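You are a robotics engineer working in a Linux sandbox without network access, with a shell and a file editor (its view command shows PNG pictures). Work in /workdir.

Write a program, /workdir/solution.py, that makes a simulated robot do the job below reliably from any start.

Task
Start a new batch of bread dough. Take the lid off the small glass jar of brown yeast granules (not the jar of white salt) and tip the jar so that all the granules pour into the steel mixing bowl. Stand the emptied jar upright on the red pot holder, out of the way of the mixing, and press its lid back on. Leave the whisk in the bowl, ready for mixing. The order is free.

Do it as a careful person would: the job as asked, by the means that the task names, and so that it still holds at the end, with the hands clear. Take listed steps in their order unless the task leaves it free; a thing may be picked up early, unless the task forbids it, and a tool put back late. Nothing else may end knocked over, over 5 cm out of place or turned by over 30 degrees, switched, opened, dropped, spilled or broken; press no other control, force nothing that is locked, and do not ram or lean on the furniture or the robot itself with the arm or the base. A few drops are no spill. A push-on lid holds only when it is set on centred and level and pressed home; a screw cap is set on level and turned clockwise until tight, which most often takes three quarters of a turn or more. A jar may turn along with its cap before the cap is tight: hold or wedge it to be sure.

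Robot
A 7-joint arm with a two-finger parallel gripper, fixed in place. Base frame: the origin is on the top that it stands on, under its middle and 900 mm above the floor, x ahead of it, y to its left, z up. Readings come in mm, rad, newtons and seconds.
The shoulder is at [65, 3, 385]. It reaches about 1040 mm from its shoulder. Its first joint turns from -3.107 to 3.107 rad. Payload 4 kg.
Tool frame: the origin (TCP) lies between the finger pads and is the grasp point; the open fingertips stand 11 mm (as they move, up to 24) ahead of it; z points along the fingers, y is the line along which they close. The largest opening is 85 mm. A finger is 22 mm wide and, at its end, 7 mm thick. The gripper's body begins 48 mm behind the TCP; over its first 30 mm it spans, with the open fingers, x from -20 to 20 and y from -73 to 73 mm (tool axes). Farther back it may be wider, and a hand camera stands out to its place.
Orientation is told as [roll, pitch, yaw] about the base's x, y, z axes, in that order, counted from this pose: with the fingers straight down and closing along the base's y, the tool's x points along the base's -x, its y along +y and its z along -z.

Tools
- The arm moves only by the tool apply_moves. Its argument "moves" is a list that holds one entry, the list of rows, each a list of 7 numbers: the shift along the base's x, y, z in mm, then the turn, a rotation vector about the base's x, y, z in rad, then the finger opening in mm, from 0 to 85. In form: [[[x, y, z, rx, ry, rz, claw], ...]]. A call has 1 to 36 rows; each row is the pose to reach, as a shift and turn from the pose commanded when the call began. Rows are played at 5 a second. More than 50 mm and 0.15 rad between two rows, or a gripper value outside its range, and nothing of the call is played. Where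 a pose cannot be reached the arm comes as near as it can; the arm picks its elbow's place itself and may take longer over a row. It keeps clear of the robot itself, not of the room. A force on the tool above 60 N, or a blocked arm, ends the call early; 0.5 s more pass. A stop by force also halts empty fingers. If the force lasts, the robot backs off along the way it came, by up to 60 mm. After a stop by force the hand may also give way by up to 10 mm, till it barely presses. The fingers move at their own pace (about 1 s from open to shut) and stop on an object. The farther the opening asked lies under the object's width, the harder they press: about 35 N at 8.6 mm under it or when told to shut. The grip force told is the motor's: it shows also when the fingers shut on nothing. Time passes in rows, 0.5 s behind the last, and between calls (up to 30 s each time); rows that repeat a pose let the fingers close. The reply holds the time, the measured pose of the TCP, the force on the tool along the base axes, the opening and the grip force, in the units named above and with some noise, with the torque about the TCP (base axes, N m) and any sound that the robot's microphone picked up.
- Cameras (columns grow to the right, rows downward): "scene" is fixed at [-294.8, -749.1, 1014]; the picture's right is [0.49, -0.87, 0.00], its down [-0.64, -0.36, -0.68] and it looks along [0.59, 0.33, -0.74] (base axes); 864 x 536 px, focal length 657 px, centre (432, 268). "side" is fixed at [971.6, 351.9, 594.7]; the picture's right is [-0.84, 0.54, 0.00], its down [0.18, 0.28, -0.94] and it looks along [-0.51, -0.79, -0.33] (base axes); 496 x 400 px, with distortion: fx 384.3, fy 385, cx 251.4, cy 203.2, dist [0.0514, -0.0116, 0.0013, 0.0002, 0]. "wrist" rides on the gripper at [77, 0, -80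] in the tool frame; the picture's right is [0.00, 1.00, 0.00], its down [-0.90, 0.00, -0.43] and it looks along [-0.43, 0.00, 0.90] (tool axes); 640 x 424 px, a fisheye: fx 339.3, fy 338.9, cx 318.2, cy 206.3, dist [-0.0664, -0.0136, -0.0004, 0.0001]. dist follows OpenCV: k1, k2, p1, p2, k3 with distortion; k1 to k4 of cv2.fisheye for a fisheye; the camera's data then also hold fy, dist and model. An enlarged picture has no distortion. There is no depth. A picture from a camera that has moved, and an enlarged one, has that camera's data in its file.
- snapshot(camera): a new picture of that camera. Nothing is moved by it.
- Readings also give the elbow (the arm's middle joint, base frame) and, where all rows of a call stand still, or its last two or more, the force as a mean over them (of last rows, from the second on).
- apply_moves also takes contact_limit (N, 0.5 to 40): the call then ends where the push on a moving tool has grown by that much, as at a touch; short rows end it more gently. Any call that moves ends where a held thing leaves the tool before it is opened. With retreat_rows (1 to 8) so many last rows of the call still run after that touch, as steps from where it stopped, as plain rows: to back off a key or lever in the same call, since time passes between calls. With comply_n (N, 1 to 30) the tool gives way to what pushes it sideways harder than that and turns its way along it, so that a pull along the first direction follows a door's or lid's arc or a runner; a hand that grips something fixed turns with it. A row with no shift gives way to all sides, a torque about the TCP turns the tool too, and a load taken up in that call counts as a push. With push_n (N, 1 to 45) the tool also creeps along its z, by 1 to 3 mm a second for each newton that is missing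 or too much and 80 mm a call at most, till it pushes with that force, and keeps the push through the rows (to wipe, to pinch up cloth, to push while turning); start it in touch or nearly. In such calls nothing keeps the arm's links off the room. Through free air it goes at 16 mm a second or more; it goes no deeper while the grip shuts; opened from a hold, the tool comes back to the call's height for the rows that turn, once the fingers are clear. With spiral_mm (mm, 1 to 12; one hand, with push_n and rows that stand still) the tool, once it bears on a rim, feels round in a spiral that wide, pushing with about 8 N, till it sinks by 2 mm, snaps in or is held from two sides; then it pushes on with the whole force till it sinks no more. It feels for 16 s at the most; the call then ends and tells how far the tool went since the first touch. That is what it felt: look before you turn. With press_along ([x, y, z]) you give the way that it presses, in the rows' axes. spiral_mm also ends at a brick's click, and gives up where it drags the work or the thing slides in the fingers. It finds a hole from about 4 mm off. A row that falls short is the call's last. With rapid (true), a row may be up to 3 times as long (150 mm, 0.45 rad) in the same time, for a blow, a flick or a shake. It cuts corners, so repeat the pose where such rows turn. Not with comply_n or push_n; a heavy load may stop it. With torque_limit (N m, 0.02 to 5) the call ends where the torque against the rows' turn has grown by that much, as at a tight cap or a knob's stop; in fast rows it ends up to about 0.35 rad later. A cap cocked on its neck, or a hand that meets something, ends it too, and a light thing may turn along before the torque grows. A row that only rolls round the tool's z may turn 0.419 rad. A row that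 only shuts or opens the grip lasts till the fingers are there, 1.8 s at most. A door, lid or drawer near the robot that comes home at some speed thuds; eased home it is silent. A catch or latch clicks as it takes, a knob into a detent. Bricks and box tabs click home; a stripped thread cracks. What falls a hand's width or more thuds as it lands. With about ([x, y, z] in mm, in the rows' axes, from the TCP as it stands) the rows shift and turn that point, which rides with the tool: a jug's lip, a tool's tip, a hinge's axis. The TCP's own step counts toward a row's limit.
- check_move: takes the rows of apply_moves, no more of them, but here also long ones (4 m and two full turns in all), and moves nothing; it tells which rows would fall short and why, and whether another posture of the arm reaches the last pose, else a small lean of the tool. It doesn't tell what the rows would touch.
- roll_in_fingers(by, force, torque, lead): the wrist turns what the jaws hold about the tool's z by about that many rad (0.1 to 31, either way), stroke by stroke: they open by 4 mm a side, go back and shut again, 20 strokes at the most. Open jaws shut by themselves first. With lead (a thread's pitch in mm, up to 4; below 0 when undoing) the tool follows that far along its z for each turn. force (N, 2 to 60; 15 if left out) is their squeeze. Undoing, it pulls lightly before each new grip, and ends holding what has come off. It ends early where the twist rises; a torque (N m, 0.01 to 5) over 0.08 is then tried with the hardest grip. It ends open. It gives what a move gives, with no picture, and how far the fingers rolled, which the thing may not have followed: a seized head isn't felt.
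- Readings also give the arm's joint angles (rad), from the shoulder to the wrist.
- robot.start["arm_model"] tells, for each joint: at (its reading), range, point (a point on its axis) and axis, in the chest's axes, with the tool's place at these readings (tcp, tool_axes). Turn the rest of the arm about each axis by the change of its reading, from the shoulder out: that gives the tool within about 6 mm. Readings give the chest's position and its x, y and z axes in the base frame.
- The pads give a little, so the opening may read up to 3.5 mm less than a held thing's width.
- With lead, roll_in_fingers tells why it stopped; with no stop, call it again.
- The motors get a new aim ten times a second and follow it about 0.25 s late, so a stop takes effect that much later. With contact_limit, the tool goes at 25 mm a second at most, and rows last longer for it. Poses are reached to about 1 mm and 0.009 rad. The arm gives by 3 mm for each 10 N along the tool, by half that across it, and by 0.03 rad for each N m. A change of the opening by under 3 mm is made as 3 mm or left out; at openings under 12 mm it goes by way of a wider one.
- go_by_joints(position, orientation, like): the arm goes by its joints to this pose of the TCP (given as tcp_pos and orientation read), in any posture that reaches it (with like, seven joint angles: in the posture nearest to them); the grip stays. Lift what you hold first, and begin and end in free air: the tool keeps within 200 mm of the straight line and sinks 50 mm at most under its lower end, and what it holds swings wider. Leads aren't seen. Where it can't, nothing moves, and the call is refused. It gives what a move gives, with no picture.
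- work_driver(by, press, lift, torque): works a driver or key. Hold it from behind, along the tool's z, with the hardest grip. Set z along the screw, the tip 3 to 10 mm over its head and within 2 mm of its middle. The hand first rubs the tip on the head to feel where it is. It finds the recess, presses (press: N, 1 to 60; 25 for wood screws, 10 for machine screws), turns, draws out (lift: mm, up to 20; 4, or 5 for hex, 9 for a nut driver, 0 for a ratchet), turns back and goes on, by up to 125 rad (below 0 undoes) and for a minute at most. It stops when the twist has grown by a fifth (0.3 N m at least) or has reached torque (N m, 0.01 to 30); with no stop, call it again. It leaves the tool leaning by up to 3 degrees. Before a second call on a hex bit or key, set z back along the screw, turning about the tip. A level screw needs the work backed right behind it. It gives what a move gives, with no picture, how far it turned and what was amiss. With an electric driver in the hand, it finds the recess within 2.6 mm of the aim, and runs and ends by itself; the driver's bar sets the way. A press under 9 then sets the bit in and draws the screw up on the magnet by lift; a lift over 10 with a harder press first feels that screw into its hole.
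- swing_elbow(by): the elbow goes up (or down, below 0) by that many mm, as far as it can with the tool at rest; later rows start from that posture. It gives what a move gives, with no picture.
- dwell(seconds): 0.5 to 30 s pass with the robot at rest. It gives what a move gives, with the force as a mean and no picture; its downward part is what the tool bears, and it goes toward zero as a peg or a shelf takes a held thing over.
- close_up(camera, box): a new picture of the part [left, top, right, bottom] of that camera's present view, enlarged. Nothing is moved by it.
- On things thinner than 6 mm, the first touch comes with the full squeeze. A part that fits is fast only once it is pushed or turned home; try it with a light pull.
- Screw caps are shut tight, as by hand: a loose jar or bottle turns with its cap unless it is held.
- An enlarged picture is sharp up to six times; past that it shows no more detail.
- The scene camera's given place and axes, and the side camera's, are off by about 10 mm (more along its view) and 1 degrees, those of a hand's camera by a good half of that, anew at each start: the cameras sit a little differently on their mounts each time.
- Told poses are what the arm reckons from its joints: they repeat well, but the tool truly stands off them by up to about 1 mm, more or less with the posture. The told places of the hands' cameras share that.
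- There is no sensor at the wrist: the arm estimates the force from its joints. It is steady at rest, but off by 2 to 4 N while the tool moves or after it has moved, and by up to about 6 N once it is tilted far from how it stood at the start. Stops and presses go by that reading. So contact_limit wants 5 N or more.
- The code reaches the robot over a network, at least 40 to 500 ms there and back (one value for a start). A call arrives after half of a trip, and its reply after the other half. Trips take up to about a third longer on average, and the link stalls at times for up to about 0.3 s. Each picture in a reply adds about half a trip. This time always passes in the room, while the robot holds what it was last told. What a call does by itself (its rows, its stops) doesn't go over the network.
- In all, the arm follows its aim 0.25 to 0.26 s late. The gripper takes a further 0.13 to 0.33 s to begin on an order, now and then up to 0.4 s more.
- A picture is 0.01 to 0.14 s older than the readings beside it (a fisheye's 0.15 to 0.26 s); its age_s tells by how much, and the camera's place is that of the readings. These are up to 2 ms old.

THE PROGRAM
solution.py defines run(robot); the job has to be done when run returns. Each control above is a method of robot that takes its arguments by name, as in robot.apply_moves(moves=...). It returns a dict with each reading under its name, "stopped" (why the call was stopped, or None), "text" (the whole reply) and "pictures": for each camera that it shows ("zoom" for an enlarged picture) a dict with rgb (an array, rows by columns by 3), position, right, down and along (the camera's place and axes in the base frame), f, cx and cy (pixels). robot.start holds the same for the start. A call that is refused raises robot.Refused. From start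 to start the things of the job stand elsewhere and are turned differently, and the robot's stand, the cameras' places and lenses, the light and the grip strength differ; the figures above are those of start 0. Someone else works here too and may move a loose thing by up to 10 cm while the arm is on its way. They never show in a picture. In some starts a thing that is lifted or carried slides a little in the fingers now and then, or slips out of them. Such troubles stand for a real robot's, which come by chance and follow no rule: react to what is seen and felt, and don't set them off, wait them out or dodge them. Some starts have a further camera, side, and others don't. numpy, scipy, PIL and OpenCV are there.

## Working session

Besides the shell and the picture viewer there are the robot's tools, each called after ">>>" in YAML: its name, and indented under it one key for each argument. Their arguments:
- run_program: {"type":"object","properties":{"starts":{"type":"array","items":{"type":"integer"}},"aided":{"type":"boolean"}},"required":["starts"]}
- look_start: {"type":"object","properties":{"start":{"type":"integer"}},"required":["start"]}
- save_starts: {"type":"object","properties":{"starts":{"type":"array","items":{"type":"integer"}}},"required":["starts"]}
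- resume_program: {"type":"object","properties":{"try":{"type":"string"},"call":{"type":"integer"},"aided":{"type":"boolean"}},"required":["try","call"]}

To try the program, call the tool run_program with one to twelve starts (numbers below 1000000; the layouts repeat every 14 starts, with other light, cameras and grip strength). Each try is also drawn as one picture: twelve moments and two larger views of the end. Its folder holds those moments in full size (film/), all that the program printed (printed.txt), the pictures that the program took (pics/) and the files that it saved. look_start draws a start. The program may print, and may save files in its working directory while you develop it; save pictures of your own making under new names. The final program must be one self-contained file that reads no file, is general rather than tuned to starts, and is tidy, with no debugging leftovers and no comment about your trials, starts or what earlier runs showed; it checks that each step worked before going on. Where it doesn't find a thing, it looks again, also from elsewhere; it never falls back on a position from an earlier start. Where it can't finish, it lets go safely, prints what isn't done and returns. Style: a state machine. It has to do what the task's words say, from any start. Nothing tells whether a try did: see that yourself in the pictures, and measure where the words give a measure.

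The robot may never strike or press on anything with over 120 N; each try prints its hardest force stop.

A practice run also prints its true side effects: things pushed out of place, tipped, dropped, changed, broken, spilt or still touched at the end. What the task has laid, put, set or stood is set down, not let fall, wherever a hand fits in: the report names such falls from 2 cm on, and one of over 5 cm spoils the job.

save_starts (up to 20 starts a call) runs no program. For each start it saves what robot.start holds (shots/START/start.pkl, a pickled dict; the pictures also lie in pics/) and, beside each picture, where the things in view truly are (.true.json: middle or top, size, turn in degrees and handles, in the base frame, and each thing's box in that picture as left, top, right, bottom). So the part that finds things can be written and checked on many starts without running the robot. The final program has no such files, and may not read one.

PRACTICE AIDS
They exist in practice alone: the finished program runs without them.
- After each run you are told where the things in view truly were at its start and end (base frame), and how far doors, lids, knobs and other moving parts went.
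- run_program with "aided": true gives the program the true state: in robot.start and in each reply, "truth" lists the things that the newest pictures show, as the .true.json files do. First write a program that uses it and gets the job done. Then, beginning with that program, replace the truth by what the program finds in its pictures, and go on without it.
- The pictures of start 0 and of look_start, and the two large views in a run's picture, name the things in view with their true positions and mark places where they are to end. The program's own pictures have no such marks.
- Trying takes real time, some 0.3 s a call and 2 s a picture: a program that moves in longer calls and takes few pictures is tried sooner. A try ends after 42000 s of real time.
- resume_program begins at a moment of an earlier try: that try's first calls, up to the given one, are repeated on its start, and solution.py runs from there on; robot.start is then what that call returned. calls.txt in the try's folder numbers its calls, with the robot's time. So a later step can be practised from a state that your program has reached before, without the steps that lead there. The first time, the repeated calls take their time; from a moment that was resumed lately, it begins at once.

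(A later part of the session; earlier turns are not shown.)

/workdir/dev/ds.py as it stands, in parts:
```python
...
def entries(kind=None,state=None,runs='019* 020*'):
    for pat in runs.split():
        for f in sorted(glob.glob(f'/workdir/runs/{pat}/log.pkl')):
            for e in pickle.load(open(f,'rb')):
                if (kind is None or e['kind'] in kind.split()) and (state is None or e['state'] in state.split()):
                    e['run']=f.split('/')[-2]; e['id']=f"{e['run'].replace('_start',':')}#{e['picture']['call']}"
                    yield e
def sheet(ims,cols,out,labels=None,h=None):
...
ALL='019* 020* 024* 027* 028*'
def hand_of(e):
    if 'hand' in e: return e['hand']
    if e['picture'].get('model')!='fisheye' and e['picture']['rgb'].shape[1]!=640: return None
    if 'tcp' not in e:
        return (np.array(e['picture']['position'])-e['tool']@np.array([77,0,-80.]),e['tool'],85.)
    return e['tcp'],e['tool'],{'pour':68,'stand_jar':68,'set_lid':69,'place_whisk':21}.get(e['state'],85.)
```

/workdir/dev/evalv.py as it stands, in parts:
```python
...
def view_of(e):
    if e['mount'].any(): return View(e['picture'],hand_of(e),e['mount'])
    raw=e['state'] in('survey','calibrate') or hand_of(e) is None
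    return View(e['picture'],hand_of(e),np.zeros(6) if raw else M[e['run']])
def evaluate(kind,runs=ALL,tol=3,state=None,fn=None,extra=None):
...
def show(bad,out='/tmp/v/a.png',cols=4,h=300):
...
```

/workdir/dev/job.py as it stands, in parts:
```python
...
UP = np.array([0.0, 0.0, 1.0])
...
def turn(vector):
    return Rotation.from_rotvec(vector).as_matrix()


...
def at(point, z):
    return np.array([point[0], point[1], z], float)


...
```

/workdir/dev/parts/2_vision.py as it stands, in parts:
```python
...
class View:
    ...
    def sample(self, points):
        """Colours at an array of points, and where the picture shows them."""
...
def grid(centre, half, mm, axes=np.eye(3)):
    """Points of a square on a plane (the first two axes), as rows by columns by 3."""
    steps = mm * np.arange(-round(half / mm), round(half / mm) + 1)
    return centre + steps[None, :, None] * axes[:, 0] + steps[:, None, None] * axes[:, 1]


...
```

```bash
cd /workdir && cat dev/parts/3_planning.py && cat dev/aided.py dev/ds.py dev/evalv.py dev/calib.py dev/ed.py dev/build.sh && ls runs | tail -50
```

```text
# ---------------------------------------------------------------- planning

def best_of(plans, complaint):
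    """The plan (merit, ...) with the highest merit, without that."""
    plans = [plan for plan in plans if np.isfinite(plan[0])]
    if not plans:
        raise Trouble(complaint)
    return max(plans, key=lambda plan: plan[0])[1:]


def viewpoint(target, height, tilt, azimuth):
    """A reachable pose, near the wanted tilt and azimuth, whose wrist camera looks at a target from so far above."""
    radial = polar(target)[1]
    changes = sorted(product(np.arange(0, 0.8, 0.1), np.arange(-2.4, 2.5, 0.3)), key=lambda c: 4 * c[0] + abs(c[1]))
    for steeper, swing in changes:
        R = hand_axes(azimuth + swing, tilt + steeper)
        p = target + height * (UP - np.tan(tilt + steeper - LOOK_DOWN) * heading(azimuth + swing)) - R @ CAMERA
        if reach_margin(p, R, 0.3) > 20 and abs(wrap(azimuth + swing - radial)) < 2.3:
            return p, R
    raise Trouble("no viewpoint is within reach")


def plan_upright(point, tilt, obstacles, near=None):
    """The best azimuth for taking or leaving a round thing with the TCP at a point, and its merit."""
    radial = polar(point)[1]
    azimuths = radial + np.radians(np.arange(-130, 131, 10))
    R = np.array([hand_axes(a, tilt) for a in azimuths])
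    p = np.tile(point, (len(R), 1))
    reach = np.minimum(reach_margin(p, R, 0.3), reach_margin(p + 110 * UP, R, 0.3))
    gap = np.min([obstacles.gap(p + rise * UP, R, hand_spheres(OPEN)) for rise in (0, 35, 70)], 0)
    merit = np.minimum(reach, 80) / 4 + np.minimum(gap, 30) - 8 * np.abs(azimuths - radial)
    if near is not None:
        merit -= 3 * np.abs(wrap(near - radial) - (azimuths - radial))
    merit[(reach < 5) | (gap < 4)] = -np.inf
    best = merit.argmax()
    return azimuths[best], merit[best]


def plan_parking(free, jar, tilt, obstacles, near):
    """A free spot for the lid, and the hand's azimuth there."""
    spots = free.spots(LID_RADIUS + 8)
    spots = spots[(apart(spots, jar) > 100) & (polar(spots)[0] > 300) & (polar(spots)[0] < 760)]
    liking = np.minimum(free.room(spots), 65) + np.minimum(apart(spots, jar), 140) / 2 - apart(spots, jar) / 8
    plans = []
    for i in np.argsort(-liking)[:120:3]:
        azimuth, merit = plan_upright(at(spots[i], 33), tilt, obstacles, near)
        plans.append((merit + liking[i], spots[i], azimuth))
    return best_of(plans, "there is no free spot for the lid")


def plan_standing(pad, obstacles, near):
    """A spot for the jar, as near the pot holder's middle as the hand and the lid allow, and the hand's azimuth."""
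    plans = []
    for offset, side in [(0, 0)] + list(product((12, 24, 44), np.arange(0, 6.2, np.pi / 4))):
        spot = at(pad + offset * heading(polar(pad)[1] + side), PAD_HEIGHT)
        if all(apart(spot, place) > radius + JAR_RADIUS + 4 for place, radius, _ in obstacles.posts):
            azimuth, merit = plan_upright(spot + 40 * UP, SIDE_GRIP, obstacles, near)
            plans.append((merit + plan_upright(spot + 98 * UP, LOOK_DOWN, obstacles)[1] - offset / 2, spot, azimuth))
    return best_of(plans, "the jar cannot be stood on the pot holder")


def plan_pour(bowl, foot, axes):
    """Poses that roll the jar (its foot and axes given in the tool frame) mouth down, low over the bowl."""
    azimuth = polar(bowl)[1]
    across = -np.cross(UP, heading(azimuth))
    ring = LID_RADIUS * heading(np.linspace(0, 2 * np.pi, 24, endpoint=False))
    mouth = foot + (ring + JAR_HEIGHT * UP) @ axes.T
    jar = np.vstack([mouth, foot + ring @ axes.T, foot + (ring - JAR_SLIDE * UP) @ axes.T])
    spheres = np.vstack([hand_spheres(70), np.c_[jar, np.zeros(len(jar))]])
    heights, beyond = np.arange(330.0, 60.0, -2.0), np.arange(15.0, -150.0, -1.0)
    rolls, poses, lows = np.radians(np.arange(0, 166, 3)), [], []
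    for roll in rolls:
        R = hand_axes(azimuth + 0.15, np.interp(roll, [0, 1.0], [SIDE_GRIP, np.radians(80)]), roll)
        rim = mouth @ R.T
        weights = np.exp((rim @ across) / 40 - (rim[:, 2] - rim[:, 2].min()) / 4)
        lip = weights @ rim / weights.sum()
        places = at(bowl - 20 * across - lip, 190) + beyond[:, None] * heading(azimuth)
        reached = reach_margin(places, R, 0.3) > 0
        if not reached.any() or (roll > 1 and beyond[reached.argmax()] < -88):
            raise Trouble("the bowl is out of reach")
        p = at(places[reached.argmax()], 0)
        blocked = Obstacles(bowl).gap(p + heights[:, None] * UP, R, spheres) < 16
        poses.append((p, R))
        lows.append(max(heights[blocked.argmax() - 1] if blocked.any() else 0, 110 - lip[2]))
    lows = np.where(rolls < 0.7, np.max(lows), lows)
    return [(at(p, np.max(lows - 80 * np.abs(rolls - roll))), R) for roll, (p, R) in zip(rolls, poses)]


@dataclass
class Whisk:
    """A whisk that lies on the counter: the middle of its handle and the azimuth of its head."""
    handle: np.ndarray
    azimuth: float

    @property
    def axes(self):
        return turn(self.azimuth * UP) @ turn([0, -WHISK_RISE, 0])

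    def point(self, along):
        return at(self.handle, HANDLE_HEIGHT) + along * self.axes[:, 0]

    def posts(self):
        return [(self.point(s), 14 if s < 110 else 30, 28 if s < 110 else 56) for s in range(-60, 220, 30)]


@dataclass
class WhiskGrip:
    """A pose that takes the whisk, and where the whisk (handle, axes) then is in the tool frame."""
    p: np.ndarray
    R: np.ndarray
    handle: np.ndarray
    axes: np.ndarray
    merit: float

    def pose_for(self, handle, axes):
        R = axes @ self.axes.T
        return handle - R @ self.handle, R

    def way_to(self, p, R):
        """The posture in which to take the whisk so as to bring it to a pose, and the wrist's twist on the way."""
        height = max(p[2] + WHISK_LIFT, TRAVEL_HEIGHT)
        over = arc(lifted(self.p, self.R, height), self.R, lifted(p, R, height), R, 90.0, 0.2)
        return best_posture([(self.p, self.R), *over, (p, R)])


def whisk_grips(whisk, obstacles):
    """The grips on the handle that the arm can reach, the best first."""
    grips = []
    for along in (-35, -5, 28):
        for tilt in np.radians(np.arange(-45, 46, 9)):
            leaned = []
            for lean in np.radians([0, 8, -8, 14, -14, 20, -20]):
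                both = [turn(lean * heading(whisk.azimuth)) @ hand_axes(whisk.azimuth, tilt, roll) for roll in (0, np.pi)]
                R = min(both, key=lambda S: abs(best_posture([(whisk.point(along), S)])[0][6]))
                depth = (tip_drop(R, WHISK_OPENING - 4) + 2 - whisk.point(along)[2]) / -R[2, 2]
                p = whisk.point(along) - max(depth, 8) * R[:, 2]
                reach = min(reach_margin(p, R), reach_margin(p + 70 * UP, R))
                gap = min(obstacles.gap(p + rise * UP, R, hand_spheres(opening))
                          for rise, opening in ((0, WHISK_OPENING), (40, OPEN), (75, OPEN)))
                if depth < 20 and reach > 6 and gap > 8:
                    merit = min(reach, 25) / 2 + min(gap, 20) / 2 - 8 * abs(tilt) - 30 * abs(lean) - max(depth - 16, 0)
                    leaned.append(WhiskGrip(p, R, R.T @ (whisk.point(0) - p), R.T @ whisk.axes, merit))
            grips += sorted(leaned, key=lambda grip: -grip.merit)[:1]
    return sorted(grips, key=lambda grip: -grip.merit)


def plan_whisk_in_bowl(grip, obstacles):
    """The best way to lay the held whisk head down in the bowl, its handle on the rim.

    Returns (merit, grip, TCP, tool axes), or None if the hand does not fit or reach.
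    """
    climb, azimuth, roll = (np.radians(a).ravel() for a in np.meshgrid([28, 40, 52], range(0, 360, 10), range(-80, 81, 10)))
    out, height = 84 * np.sin(climb), BOWL_SPHERE_HEIGHT - 84 * np.cos(climb)
    slope = np.arctan2(BOWL_HEIGHT + 15 - height, BOWL_RADIUS - 1 + out)
    axes = Rotation.from_euler("ZYX", np.c_[azimuth, slope, roll]).as_matrix()
    handle = at(obstacles.bowl, 0) + out[:, None] * heading(azimuth) + height[:, None] * UP - HEAD_AT * axes[:, :, 0]
    p, R = grip.pose_for(handle, axes)
    reach = np.minimum(reach_margin(p, R), reach_margin(p + 110 * UP, R))
    keep = np.flatnonzero((reach > 8) & (R[:, 2, 0] > -0.35))
    if len(keep) == 0:
        return None
    gap = np.min([obstacles.gap(p[keep] + rise * UP - back * R[keep, :, 2], R[keep], hand_spheres(WHISK_OPENING))
                  for rise, back in ((0, 0), (30, 0), (60, 0), (10, 40))], 0)
    merit = np.minimum(reach[keep], 30) / 2 + np.minimum(gap, 20) - 5 * np.abs(roll[keep]) - 16 * climb[keep]
    for i in [i for i in np.argsort(-merit) if gap[i] > 10][:12]:
        k = keep[i]
        twist = grip.way_to(p[k], R[k])[1]
        if twist < MAX_TWIST:
            return merit[i] + grip.merit - 8 * max(twist - 1.8, 0), grip, p[k], R[k]
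    return None


def plan_whisk_nearer(grips, whisk, free, obstacles):
    """Ways (merit, grip, TCP, tool axes) to lay the whisk on free wood, near enough for an upright grip."""
    spots = free.spots(25)
    spots = spots[(polar(spots)[0] > 380) & (polar(spots)[0] < 720)]
    plans = []
    for grip, spin in product(grips if len(spots) else [], np.radians(np.arange(-140, 141, 10))):
        azimuths = polar(spots)[1] + whisk.azimuth - polar(whisk.handle)[1] + spin
        room = np.min([free.room(spots + along * heading(azimuths)) - (14 if along < 110 else HEAD_RADIUS)
                       for along in range(-60, 200, 32)], 0)
        R = Rotation.from_rotvec((azimuths - whisk.azimuth)[:, None] * UP).as_matrix()
        p, R = spots + R @ (grip.p - at(whisk.handle, 0)), R @ grip.R
        reach = np.min([reach_margin(p, R), reach_margin(p + 110 * UP, R), 700 - polar(spots - 35 * heading(azimuths))[0]], 0)
        merit = np.minimum(room, 30) + np.minimum(reach, 40) / 4 - 4 * abs(spin) + grip.merit / 2
        merit[(room < 4) | (reach < 8) | (apart(spots, obstacles.bowl) < 215)] = -np.inf
        gaps = {i: obstacles.gap(p[i], R[i], hand_spheres(OPEN)) for i in np.argsort(-merit)[:3] if np.isfinite(merit[i])}
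        plans += [(merit[i] + min(gap, 30) / 2, grip, p[i], R[i]) for i, gap in gaps.items() if gap > 10]
    plans = sorted(plans, key=lambda plan: -plan[0])[:40]
    return [plan for plan in plans if plan[1].way_to(*plan[2:])[1] < MAX_TWIST]
# practice wrapper: finders answered from the truth, every look logged
import sys,pickle,os,time
sys.path.insert(0,'/workdir/dev')
import importlib, job as J
importlib.reload(J)
import numpy as np
np.set_printoptions(precision=1,suppress=True,linewidth=170)
USE_TRUTH=True
class Spy:
    def __init__(s,r): s.r=r; s.start=r.start; s.Refused=r.Refused; s.T={t['name']:t for t in r.start.get('truth',[])}; s.n=0
    def __getattr__(s,k):
        f=getattr(s.r,k)
        def g(**kw):
            s.n+=1
            r=f(**kw)
            if r.get('pictures'):
                for t in r.get('truth',[]): s.T[t['name']]=t
                for p in r['pictures'].values(): p['truth']=dict(s.T); p['fresh']=[t['name'] for t in r.get('truth',[])]; p['call']=s.n
            elif r['stopped'] or 'heard' in r['text']:
                st=r['stopped'] or ''; h=' '.join(x for x in r['text'].split('\n') if 'heard' in x); print(f"[{s.n} z{r['tcp_pos'][2]} {h}]",end=' ') if 'as much as was asked' in st or not st else print('\n  !!',s.n,k,r['tcp_pos'],r['contact_force'],r['opening'],st[:160],h)
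            return r
        return g
def lid_top(T):
    j=T['dried yeast jar']['centre']
    if 'lid' in T: c=T['lid']['centre']; return np.array([c[0],c[1],c[2]+13.])
    return np.array([j[0],j[1],90.])
def run(robot):
    spy=Spy(robot); log=[]
    def true(kind,T,centre,reach):
        if kind=='find_pad': t=T['pot holder']; return J.Sighting(J.at(t['centre'],12),np.radians(t['yaw']))
        if kind=='find_bowl': return J.Sighting(J.at(T['steel mixing bowl']['centre'],125))
        if kind=='find_whisk':
            t=T['whisk']; a=np.radians(t['yaw']); return J.Sighting(np.array(t['handles'][0])+70*J.heading(a),a)
        if kind in('find_lid','find_closed_jar'):
            p=lid_top(T) if kind=='find_lid' or 'pop' in job.arm.sounds else J.at(T['dried yeast jar']['centre'],90)
            return J.Sighting(p) if abs(p[2]-centre[2])<14 else None
        c=T['dried yeast jar']['centre']; return J.Sighting(J.at(c,c[2]+37))
    def patch(kind):
        real=getattr(J,kind)
        def f(view,centre,reach):
            T=view.picture['truth']; t=true(kind,T,centre,reach)
            log.append(dict(kind=kind,state=job.state,picture=view.picture,hand=view.hand,centre=centre,reach=reach,true=t and (t.place,t.azimuth),tcp=job.arm.p,mount=job.mount))
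            if USE_TRUTH: return t
            r=real(view,centre,reach)
            if (r is None)!=(t is None) or (r and J.apart(r.place,t.place)>(2.2 if reach<200 and kind not in('find_pad','find_bowl','find_whisk') else 15)): print('   DIFF',view.picture['call'],job.state,kind,reach,r,t)
            return r
        setattr(J,kind,f)
    for k in 'find_pad find_bowl find_lid find_closed_jar find_open_jar find_whisk'.split(): patch(k)
    def patch2(kind,answer):
        real=getattr(J,kind)
        def f(view,*a):
            log.append(dict(kind=kind,state=job.state,picture=view.picture,hand=view.hand,args=a,mount=job.mount)); return answer(view.picture['truth']) if USE_TRUTH else real(view,*a)
        setattr(J,kind,f)
    patch2('granules_left',lambda T:False); patch2('whisk_in_bowl',lambda T:T['whisk']['centre'][2]>50)
    job=J.Job(spy)
    def wrap(name):
        f=getattr(job,name)
        def g():
            print(name[:9],end=' ')
            return f()
        setattr(job,name,g)
    for name in job.AFTER_TROUBLE: wrap(name)
    try: job.run()
    finally: pickle.dump(log,open('log.pkl','wb')); print('mount',job.mount*[1,1,1,57.3,57.3,57.3])
import pickle,glob,numpy as np,cv2,sys
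sys.path.insert(0,'/workdir/dev')
np.set_printoptions(precision=1,suppress=True,linewidth=170)
def entries(kind=None,state=None,runs='019* 020*'):
    for pat in runs.split():
        for f in sorted(glob.glob(f'/workdir/runs/{pat}/log.pkl')):
            for e in pickle.load(open(f,'rb')):
                if (kind is None or e['kind'] in kind.split()) and (state is None or e['state'] in state.split()):
                    e['run']=f.split('/')[-2]; e['id']=f"{e['run'].replace('_start',':')}#{e['picture']['call']}"
                    yield e
def sheet(ims,cols,out,labels=None,h=None):
    tiles=[]
    for i,im in enumerate(ims):
        im=np.clip(im,0,255).astype(np.uint8)
        if im.ndim==2: im=np.dstack([im]*3)
        if h: s=h/im.shape[0]; im=cv2.resize(im,None,fx=s,fy=s,interpolation=cv2.INTER_AREA if s<1 else cv2.INTER_CUBIC)
        im=np.ascontiguousarray(im)
        if labels: cv2.putText(im,labels[i],(3,12),0,0.4,(0,255,0),1)
        tiles.append(im)
    H=max(t.shape[0] for t in tiles); tiles=[np.pad(t,((0,H-t.shape[0]),(0,0),(0,0))) for t in tiles]
    rows=[np.hstack(tiles[i:i+cols]) for i in range(0,len(tiles),cols)]; W=max(r.shape[1] for r in rows)
    cv2.imwrite(out,np.vstack([np.pad(r,((0,0),(0,W-r.shape[1]),(0,0))) for r in rows])[...,::-1])
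ALL='019* 020* 024* 027* 028*'
def hand_of(e):
    if 'hand' in e: return e['hand']
    if e['picture'].get('model')!='fisheye' and e['picture']['rgb'].shape[1]!=640: return None
    if 'tcp' not in e:
        return (np.array(e['picture']['position'])-e['tool']@np.array([77,0,-80.]),e['tool'],85.)
    return e['tcp'],e['tool'],{'pour':68,'stand_jar':68,'set_lid':69,'place_whisk':21}.get(e['state'],85.)
from ds import *
from job import *
import job, time, collections
M=pickle.load(open('/tmp/mounts.pkl','rb'))
def view_of(e):
    if e['mount'].any(): return View(e['picture'],hand_of(e),e['mount'])
    raw=e['state'] in('survey','calibrate') or hand_of(e) is None
    return View(e['picture'],hand_of(e),np.zeros(6) if raw else M[e['run']])
def evaluate(kind,runs=ALL,tol=3,state=None,fn=None,extra=None):
    S=collections.defaultdict(list); bad=[]
    for e in entries(kind,state,runs):
        v=view_of(e); job.DEBUG.clear(); t0=time.time(); r=(fn or getattr(job,kind))(v,e['centre'],e['reach']); dt=time.time()-t0
        t=e['true']; key=(e['state'],e['reach'],'scene' if v.hand is None else int(round((v.origin[2]-e['centre'][2])/50)*50))
        if r is None or t is None:
            S[key].append((np.nan,)*3+(dt,) if (r is None)!=(t is None) else (0,0,0,dt))
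            if (r is None)!=(t is None): bad.append((e,v,r,list(job.DEBUG)))
            continue
        d=apart(r.place,t[0]); per=np.pi/2 if kind=='find_pad' else 2*np.pi
        S[key].append((d,r.place[2]-t[0][2],np.degrees((r.azimuth-t[1]+per/2)%per-per/2),dt))
        if d>(tol if not v.doubt else 30): bad.append((e,v,r,list(job.DEBUG)))
    for k,a in sorted(S.items(),key=str):
        a=np.array(a); ok=a[~np.isnan(a[:,0])]
        print(k,'n',len(a),'miss',len(a)-len(ok),*(('xy',np.percentile(ok[:,0],[50,90,100]),'z',np.percentile(ok[:,1],[0,50,100]),'az',np.percentile(ok[:,2],[0,50,100])) if len(ok) else ()),'t',round(a[:,3].max(),1))
    for e,v,r,D in bad[:14]: print('  BAD',e['id'],e['state'],r and r.place,e['true'] and e['true'][0],*[np.hstack([x*100 if np.ndim(x)==0 else x for x in d]) for d in D[:1]])
    return bad
def show(bad,out='/tmp/v/a.png',cols=4,h=300):
    ims=[]
    for e,v,r,D in bad:
        im=np.ascontiguousarray(e['picture']['rgb']).copy()
        for p,c in ((r and r.place,(255,0,255)),(e['true'] and e['true'][0],(0,255,0))):
            if p is not None: cv2.drawMarker(im,tuple(int(x) for x in v.pixels(p)),c,0,14,1)
        ims.append(im)
    sheet(ims,cols,out,[b[0]['id'] for b in bad],h)
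from ds import *
from job import *
import job, itertools
M={}
for run,es in itertools.groupby(entries('find_lid','calibrate',ALL),key=lambda e:e['run']):
    es=list(es)[:4]; ms=[]; info=[]
    for e in es:
        v=View(e['picture'],hand_of(e)); job.DEBUG.clear(); f=find_lid(v,e['centre'],18.)
        d=job.DEBUG[-1] if job.DEBUG else None
        if f: ms.append((v,f.place))
        info.append(f"{d[1]:.2f}/{d[3]:.2f}" if d else '-')
    lid=es[0]['true'][0]
    if len(ms)<4: print(run,'MISS',info); continue
    m,mis=fit_mount(ms,lid); M[run]=m
    err=[find_lid(View(e['picture'],hand_of(e),m),e['centre'],18.).place-lid for e in es]
    print(run,m*[1,1,1,57.3,57.3,57.3],f'{mis:.2f}',np.mean(err,0),*info,np.round(np.array(d[4:])*100))
pickle.dump(M,open('/tmp/mounts.pkl','wb'))
def sub(f,a,b):
    f='/workdir/dev/parts/'+f
    s=open(f).read(); assert s.count(a)==1,(f,a,s.count(a)); open(f,'w').write(s.replace(a,b))
def between(f,a,b,new):
    f='/workdir/dev/parts/'+f
    s=open(f).read(); assert s.count(a)==1,(f,a,s.count(a)); i=s.index(a); j=s.index(b,i+1) if b else len(s); open(f,'w').write(s[:i]+new+s[j:])
#!/bin/sh
cd /workdir/dev; { cat parts/1_model.py; echo; echo; cat parts/2_vision.py parts/3_planning.py parts/4_job.py; } > job.py; python3 -c "import job"
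013_start8
014_start5
015_start5
016_start2
016_start7
017_start7
018_start1
018_start4
018_start8
019_start4
020_start100
020_start101
020_start103
020_start104
020_start105
020_start106
020_start107
020_start108
020_start110
020_start111
020_start98
020_start99
021_start100
022_start104
023_start105
024_start100
024_start102
024_start104
024_start105
024_start109
024_start110
024_start111
024_start98
025_start102
026_start105
027_start100
027_start104
027_start105
027_start107
027_start108
027_start110
027_start111
027_start112
027_start99
028_start100
028_start104
028_start105
028_start110
028_start111
028_start99
```

```bash
cd /workdir/dev && mkdir -p /tmp/v && sed -i "s/if e\['mount'\].any(): return/if np.abs(e['mount']).max()>0.5: return/" evalv.py && sh build.sh && ls /tmp/mounts.pkl; python3 calib.py | cut -c1-150 | head -50; python3 -c "
from evalv import *
bad=evaluate('find_lid',tol=2.5)
show(bad[:16])
"
```

```text
/tmp/mounts.pkl
019_start4 [ 4.2 -4.2  0.3 -0.3 -0.6  0.3] 0.40 [-0.3  0.2 -0.3] 0.37/0.62 0.52/0.61 0.33/0.64 0.33/0.61 [ 0. 32.  2.]
020_start100 [ 5.   4.2 -0.  -0.5 -0.3 -0.1] 0.57 [-0.8 -0.9 -0.5] 0.36/0.61 0.51/1.00 0.33/0.62 0.35/0.68 [15. 40.  2.]
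020_start101 [ 2.   8.  -2.5  0.3 -0.5  0.2] 0.60 [-0.7 -1.  -0.5] 0.37/0.66 0.47/1.00 0.36/0.71 0.36/0.68 [18. 47.  4.]
020_start103 [ 5.1 -8.6 -2.9  0.1 -0.3  0.3] 0.68 [-0.7 -0.3 -0.6] 0.36/0.60 0.50/0.99 0.32/0.65 0.27/0.61 [22. 56.  4.]
020_start104 [  4.   -3.  -11.    0.3  -0.2   0.2] 0.49 [-1.1 -0.2 -0.5] 0.29/0.66 0.45/0.68 0.29/0.52 0.29/0.56 [15. 44.  6.]
020_start105 [12.   0.4 -9.7  0.3 -0.2  0.3] 0.27 [ 1.4 -1.1 -0.1] 0.31/0.63 0.39/0.66 0.26/0.62 0.29/0.62 [20. 51.  8.]
020_start106 [ 9.1  0.3 -4.9 -0.2 -0.   0.2] 0.08 [ 0.4 -0.1 -0. ] 0.42/0.65 0.50/0.62 0.37/0.56 0.40/0.53 [20. 43.  6.]
020_start107 [ 8.5 10.6 -6.5  0.2 -0.3  0.1] 0.42 [-0.3 -0.3 -0.5] 0.34/0.67 0.44/0.67 0.34/0.48 0.32/0.65 [22. 54.  6.]
020_start108 [  6.8   7.3 -16.2  -0.3  -0.5   0.1] 0.57 [ 0.3 -0.6 -0.6] 0.34/0.61 0.31/0.54 0.34/0.59 0.38/0.73 [21. 48.  6.]
020_start110 [12.4  3.4 -6.5 -0.3 -0.1  0.2] 0.26 [ 1.3  0.6 -0.2] 0.32/0.67 0.43/0.64 0.31/0.69 0.32/0.64 [20. 50.  6.]
020_start111 [ 3.2  2.1 -7.5 -0.5 -0.5 -0.3] 0.15 [ 0.8 -0.5 -0. ] 0.31/0.55 0.47/0.72 0.31/0.55 0.31/0.62 [ 8. 33.  5.]
020_start98 [ 1.7  0.   0.4 -0.1  0.2 -0.1] 0.47 [-0.3 -0.4 -0.5] 0.38/0.64 0.53/1.00 0.37/0.55 0.38/0.68 [15. 42.  3.]
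020_start99 [  5.7  -2.8 -11.2  -0.    0.1  -0.3] 0.62 [-1.4  0.2 -0.5] 0.31/0.65 0.45/0.62 0.31/0.66 0.29/0.70 [18. 43.  8.]
024_start100 [ 6.3  4.6  0.1 -0.5 -0.5 -0. ] 0.13 [-1.  -1.5 -0.1] 0.35/0.66 0.37/0.68 0.51/1.00 0.35/0.68 [15. 40.  2.]
024_start102 [ 0.7  1.3  3.9  0.8 -0.6  0.1] 0.68 [ 0.  -2.1 -0. ] 0.38/0.72 0.40/0.67 0.59/1.00 0.39/0.60 [22. 48.  3.]
024_start104 [  3.3  -2.8 -10.9   0.3  -0.1   0.2] 0.75 [-1.  -0.3 -0.7] 0.30/0.54 0.28/0.66 0.45/0.74 0.30/0.54 [15. 44.  6.]
024_start105 [11.7  0.4 -9.5  0.4 -0.2 -0. ] 0.19 [ 1.5 -1.3 -0.2] 0.30/0.49 0.29/0.68 0.39/0.68 0.28/0.73 [20. 51. 10.]
024_start109 [ 3.4 -5.8 -1.  -0.2 -0.7  0.2] 0.57 [-0.6  0.5 -0.1] 0.33/0.63 0.35/0.67 0.51/1.00 0.32/0.74 [18. 43.  2.]
024_start110 [12.2  3.6 -6.6 -0.1 -0.  -0.1] 0.29 [ 1.3  0.8 -0.3] 0.33/0.64 0.33/0.59 0.42/0.72 0.33/0.70 [20. 49.  6.]
024_start111 [ 3.1  2.6 -7.5 -0.4 -0.4 -0.1] 0.13 [ 0.5 -0.3 -0.1] 0.32/0.59 0.31/0.54 0.47/0.74 0.32/0.53 [ 8. 33.  5.]
024_start98 [ 2.5  0.7  0.4 -0.2  0.   0. ] 0.17 [-0.9 -0.4 -0. ] 0.37/0.60 0.37/0.61 0.53/1.00 0.37/0.61 [15. 42.  3.]
027_start100 [ 5.3  4.4  0.2 -0.5 -0.4  0.1] 0.57 [-0.7 -0.7 -0.5] 0.35/0.64 0.38/0.64 0.50/1.00 0.33/0.51 [15. 40.  2.]
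027_start104 [  4.2  -2.5 -10.6   0.3  -0.3   0.5] 0.74 [-0.9 -0.3 -0.7] 0.28/0.63 0.30/0.55 0.45/0.69 0.30/0.50 [15. 44.  6.]
027_start105 [11.8  0.6 -9.6  0.5 -0.2 -0.1] 0.22 [ 1.4 -1.3 -0.1] 0.30/0.54 0.31/0.65 0.40/0.65 0.26/0.72 [21. 51.  9.]
027_start107 [ 8.2 10.5 -6.7  0.3 -0.2  0.1] 0.45 [-0.3 -0.4 -0.5] 0.32/0.66 0.34/0.58 0.45/0.61 0.34/0.60 [22. 54.  6.]
027_start108 [  6.9   7.4 -16.1  -0.3  -0.6   0.1] 0.51 [ 0.2 -0.6 -0.5] 0.31/0.63 0.34/0.58 0.30/0.64 0.35/0.58 [21. 48.  7.]
027_start110 [12.4  3.7 -6.5 -0.2 -0.1  0.1] 0.29 [ 1.3  0.6 -0.3] 0.33/0.65 0.32/0.69 0.43/0.61 0.32/0.53 [21. 50.  7.]
027_start111 [ 2.9  2.9 -7.4 -0.3 -0.4 -0.2] 0.27 [ 0.9 -0.6 -0.4] 0.33/0.50 0.32/0.67 0.45/0.74 0.32/0.68 [ 8. 33.  4.]
027_start112 [ 14.8  -3.6 -11.    0.3   0.4   0. ] 0.37 [ 1.2 -0.  -0.4] 0.28/0.62 0.30/0.66 0.49/0.70 0.25/0.62 [21. 49. 12.]
027_start99 [  5.3  -3.3 -11.2  -0.2   0.2  -0.2] 0.85 [-1.4  0.2 -0.8] 0.30/0.68 0.32/0.55 0.45/0.62 0.31/0.68 [18. 43.  9.]
028_start100 [ 5.2  4.7  0.1 -0.5 -0.3  0.2] 0.59 [-0.7 -0.7 -0.5] 0.35/0.70 0.37/0.66 0.50/1.00 0.33/0.59 [15. 40.  2.]
028_start104 [  4.4  -2.5 -10.7   0.3  -0.3   0.5] 0.55 [-1.1 -0.4 -0.5] 0.29/0.57 0.30/0.50 0.45/0.61 0.28/0.55 [15. 43.  7.]
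028_start105 [11.7  0.6 -9.6  0.4 -0.1 -0. ] 0.21 [ 1.4 -1.4 -0.2] 0.26/0.73 0.30/0.68 0.40/0.69 0.27/0.56 [21. 51.  9.]
028_start110 [12.5  3.6 -6.3 -0.1 -0.1 -0.1] 0.49 [ 1.4  0.7 -0.4] 0.33/0.66 0.33/0.62 0.41/1.00 0.33/0.57 [20. 50.  8.]
028_start111 [ 2.4  3.2 -7.2 -0.3 -0.4 -0.2] 0.34 [ 1.1 -0.7 -0.4] 0.32/0.66 0.33/0.68 0.47/0.68 0.32/0.62 [ 8. 33.  5.]
028_start99 [  5.3  -3.  -11.   -0.1   0.1  -0.2] 0.90 [-1.6  0.1 -0.8] 0.30/0.65 0.30/0.70 0.46/0.67 0.30/0.62 [18. 43.  7.]
('calibrate', 18.0, 200) n 136 miss 0 xy [ 5.5  9.8 11.2] z [-18.5  -7.8   3.6] az [0. 0. 0.] t 0.2
('calibrate', 18.0, 400) n 52 miss 0 xy [ 5.7  9.1 11.9] z [-18.5  -5.2   2.5] az [0. 0. 0.] t 0.1
('fetch_lid', 130.0, 150) n 15 miss 0 xy [1.6 2.8 2.9] z [-0.1  0.3  1.4] az [0. 0. 0.] t 0.1
('fetch_lid', 130.0, 250) n 26 miss 0 xy [1.5 2.7 3.1] z [-0.7  0.4  1.5] az [0. 0. 0.] t 0.1
('inspect_jar', 170.0, 300) n 1 miss 0 xy [0. 0. 0.] z [0. 0. 0.] az [0. 0. 0.] t 0.1
('inspect_lid', 130.0, 200) n 25 miss 0 xy [1.3 1.7 2. ] z [-0.1  1.2  2.8] az [0. 0. 0.] t 0.1
('set_lid', 12.0, 100) n 11 miss 0 xy [1.2 1.9 2.4] z [-0.4  0.3  1.2] az [0. 0. 0.] t 0.0
('set_lid', 12.0, 150) n 13 miss 0 xy [0.9 1.7 2.3] z [-1.   0.2  1.1] az [0. 0. 0.] t 0.0
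  BAD 020:105#76 fetch_lid [637.5  76.2  26.6] [635.  76.  26.] [637.6  76.   26.   96.3 637.5  76.2  26.6 100.   20.8  52.8   2.1]
  BAD 024:102#128 fetch_lid [573.5 -57.4  27.4] [572. -55.  26.] [573.2 -57.4  26.   92.4 573.5 -57.4  27.4 100.   22.5  48.1   8.4]
  BAD 024:105#81 fetch_lid [637.1  76.7  26.5] [634.  77.  26.] [636.4  77.2  26.   96.2 637.1  76.7  26.5 100.   20.7  52.9   1.9]
  BAD 024:105#84 fetch_lid [636.8  76.3  25.9] [634.  77.  26.] [636.4  77.   26.   93.9 636.8  76.3  25.9 100.   22.1  53.    5.6]
  BAD 024:110#79 fetch_lid [562.4 -93.7  26. ] [560. -95.  26.] [562.4 -94.   26.   95.2 562.4 -93.7  26.  100.   20.5  49.5   2.3]
  BAD 024:110#82 fetch_lid [562.3 -93.6  26.3] [560. -95.  26.] [562.4 -93.8  26.   93.4 562.3 -93.6  26.3 100.   22.6  49.6   8.2]
  BAD 028:105#89 fetch_lid [638.4  76.   26.4] [636.  77.  26.] [638.8  76.   26.   96.1 638.4  76.   26.4 100.   20.9  53.1   2.2]
  BAD 028:105#92 fetch_lid [638.4  75.9  26.3] [636.  77.  26.] [638.4  75.8  26.   93.7 638.4  75.9  26.3 100.   22.1  52.8   5.4]
  BAD 028:110#89 fetch_lid [598.6  38.   26.7] [596.  37.  26.] [598.4  38.   26.   96.5 598.6  38.   26.7 100.   20.8  50.3   1.9]
  BAD 028:110#92 fetch_lid [598.7  38.   26.5] [596.  37.  26.] [598.4  38.2  26.   94.4 598.7  38.   26.5 100.   23.   50.    6.9]
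```

```bash
cd /workdir/dev && python3 -c "
from ds import *
import collections
C=collections.Counter()
for e in entries(runs=ALL): C[(e['kind'],e['state'],e.get('reach'),e['picture']['rgb'].shape)]+=1
for k,v in sorted(C.items(),key=str): print(k,v)
es=[e for e in entries('find_pad','survey','020*')]
w=[e for e in es if hand_of(e) is not None]
sheet([e['picture']['rgb'] for e in w[:12]],3,'/tmp/v/a.png',[e['id'] for e in w],h=400)
" | grep -v "(1[0-9][0-9][0-9]" | head -70
```

```text
('find_bowl', 'check_whisk', 130.0, (424, 640, 3)) 20
('find_bowl', 'pick_whisk', 130.0, (424, 640, 3)) 54
('find_bowl', 'place_whisk', 130.0, (424, 640, 3)) 31
('find_bowl', 'pour', 130.0, (424, 640, 3)) 102
('find_bowl', 'survey', 750.0, (424, 640, 3)) 36
('find_bowl', 'survey', 750.0, (536, 864, 3)) 36
('find_closed_jar', 'calibrate', 130.0, (424, 640, 3)) 52
('find_closed_jar', 'inspect_jar', 130.0, (424, 640, 3)) 2
('find_closed_jar', 'open_jar', 130.0, (424, 640, 3)) 61
('find_closed_jar', 'survey', 750.0, (424, 640, 3)) 36
('find_lid', 'calibrate', 18.0, (640, 640, 3)) 188
('find_lid', 'fetch_lid', 130.0, (424, 640, 3)) 41
('find_lid', 'inspect_jar', 170.0, (424, 640, 3)) 1
('find_lid', 'inspect_lid', 130.0, (424, 640, 3)) 25
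('find_lid', 'set_lid', 12.0, (424, 640, 3)) 24
('find_open_jar', 'check_jar', 130.0, (424, 640, 3)) 24
('find_open_jar', 'grip_jar', 130.0, (424, 640, 3)) 82
('find_open_jar', 'open_jar', 40.0, (424, 640, 3)) 1
('find_open_jar', 'set_lid', 130.0, (424, 640, 3)) 24
('find_open_jar', 'set_lid', 8.0, (640, 640, 3)) 24
('find_pad', 'check_jar', 130.0, (424, 640, 3)) 24
('find_pad', 'stand_jar', 130.0, (424, 640, 3)) 46
('find_pad', 'survey', 750.0, (424, 640, 3)) 36
('find_whisk', 'pick_whisk', 130.0, (424, 640, 3)) 88
('find_whisk', 'survey', 750.0, (424, 640, 3)) 36
('granules_left', 'check_jar', None, (640, 640, 3)) 24
('whisk_in_bowl', 'check_whisk', None, (424, 640, 3)) 20
('whisk_lies_at', 'check_whisk', None, (424, 640, 3)) 13
```

View /tmp/v/a.png

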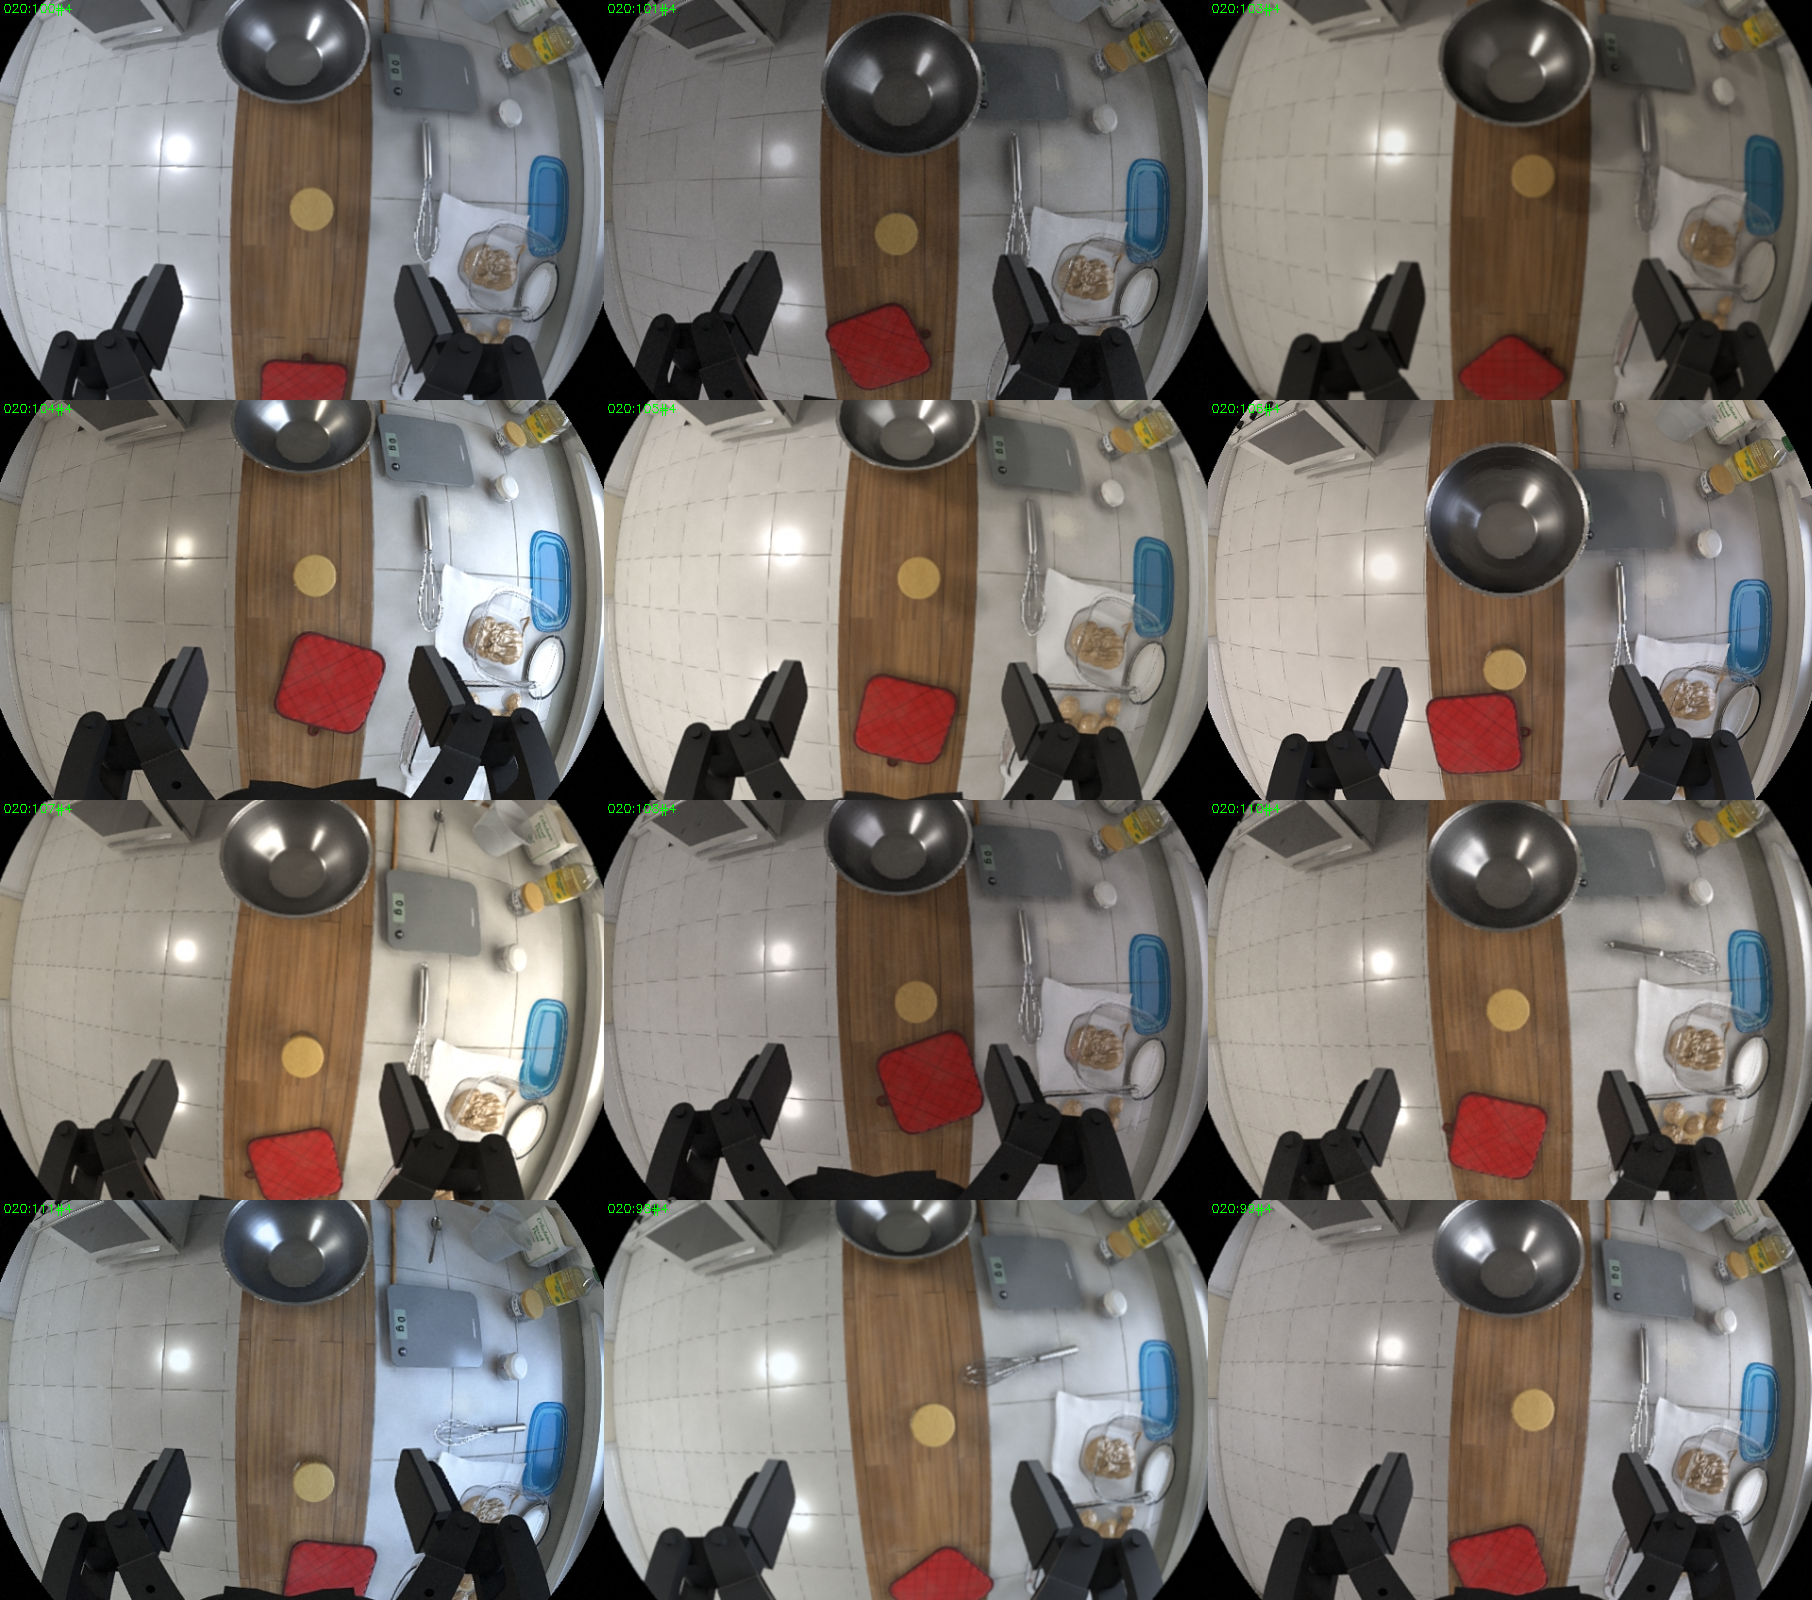

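```bash
cd /workdir/dev && python3 -c "
from ds import *
w=[]
for k,s in (('find_pad','stand_jar'),('find_bowl','pour'),('find_bowl','place_whisk'),('find_pad','check_jar')):
    es=list(entries(k,s,'028*')); w+=es[:4] if len(es)>4 else es
sheet([e['picture']['rgb'] for e in w[:16]],4,'/tmp/v/a.png',[e['id']+e['state'] for e in w],h=320)
"
```

```text
(no output)
```

View /tmp/v/a.png

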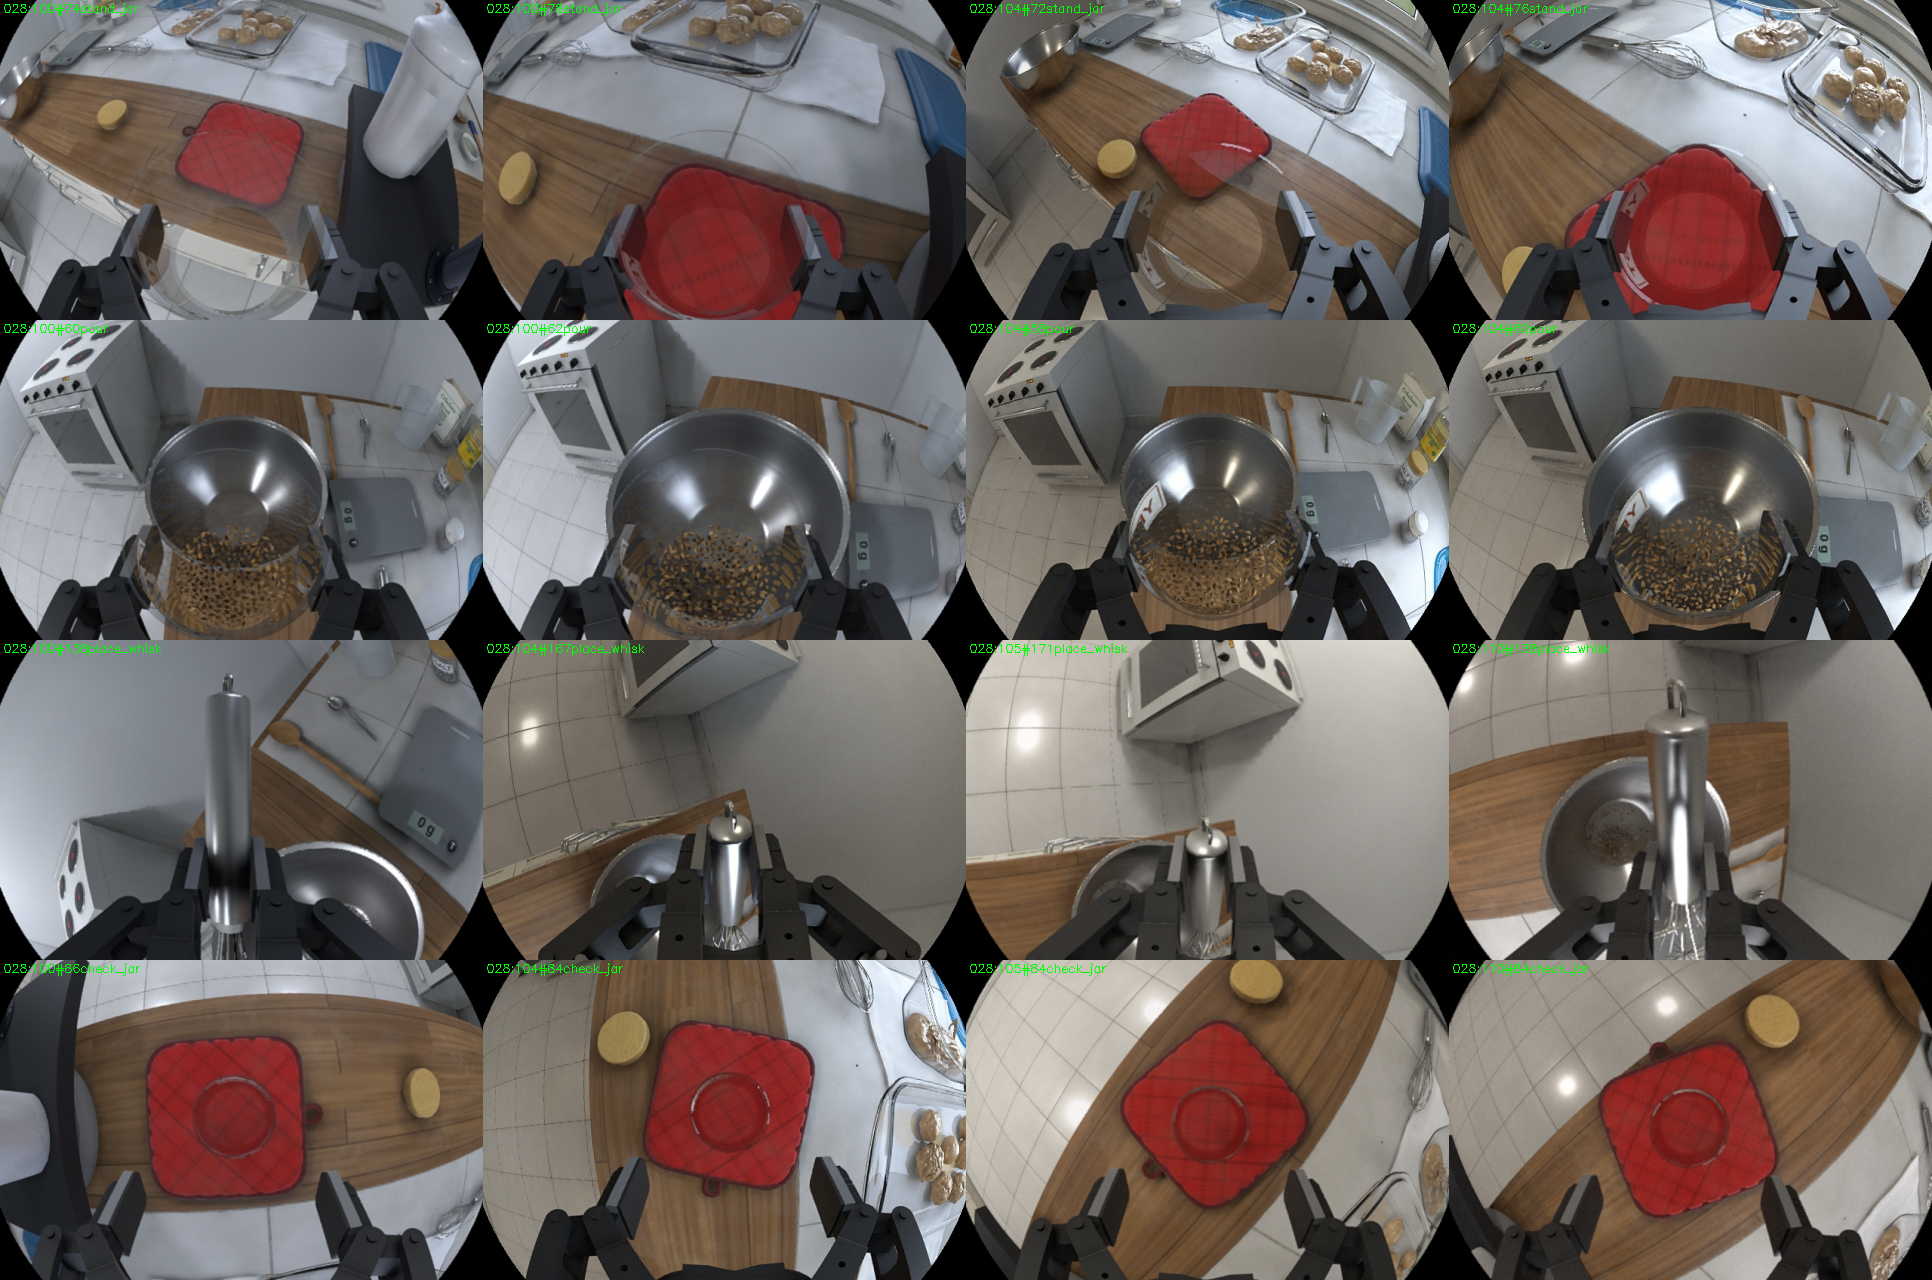

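```bash
cd /workdir/dev && python3 -c "
from evalv import *
ims=[];L=[]
for e in list(entries('find_whisk',None,'027* 028* 024_start98'))[:48]:
    v=view_of(e); p,a=e['true']
    im,seen=v.sample(grid(at(p,18),175,1.0,turn(a*UP))[175-55:175+55])
    im[~seen]*=[1,0.6,1]
    ims.append(im);L.append(e['id']+' %d'%v.origin[2])
sheet(ims,4,'/tmp/v/a.png',L,h=143)
"
```

```text
(no output)
```

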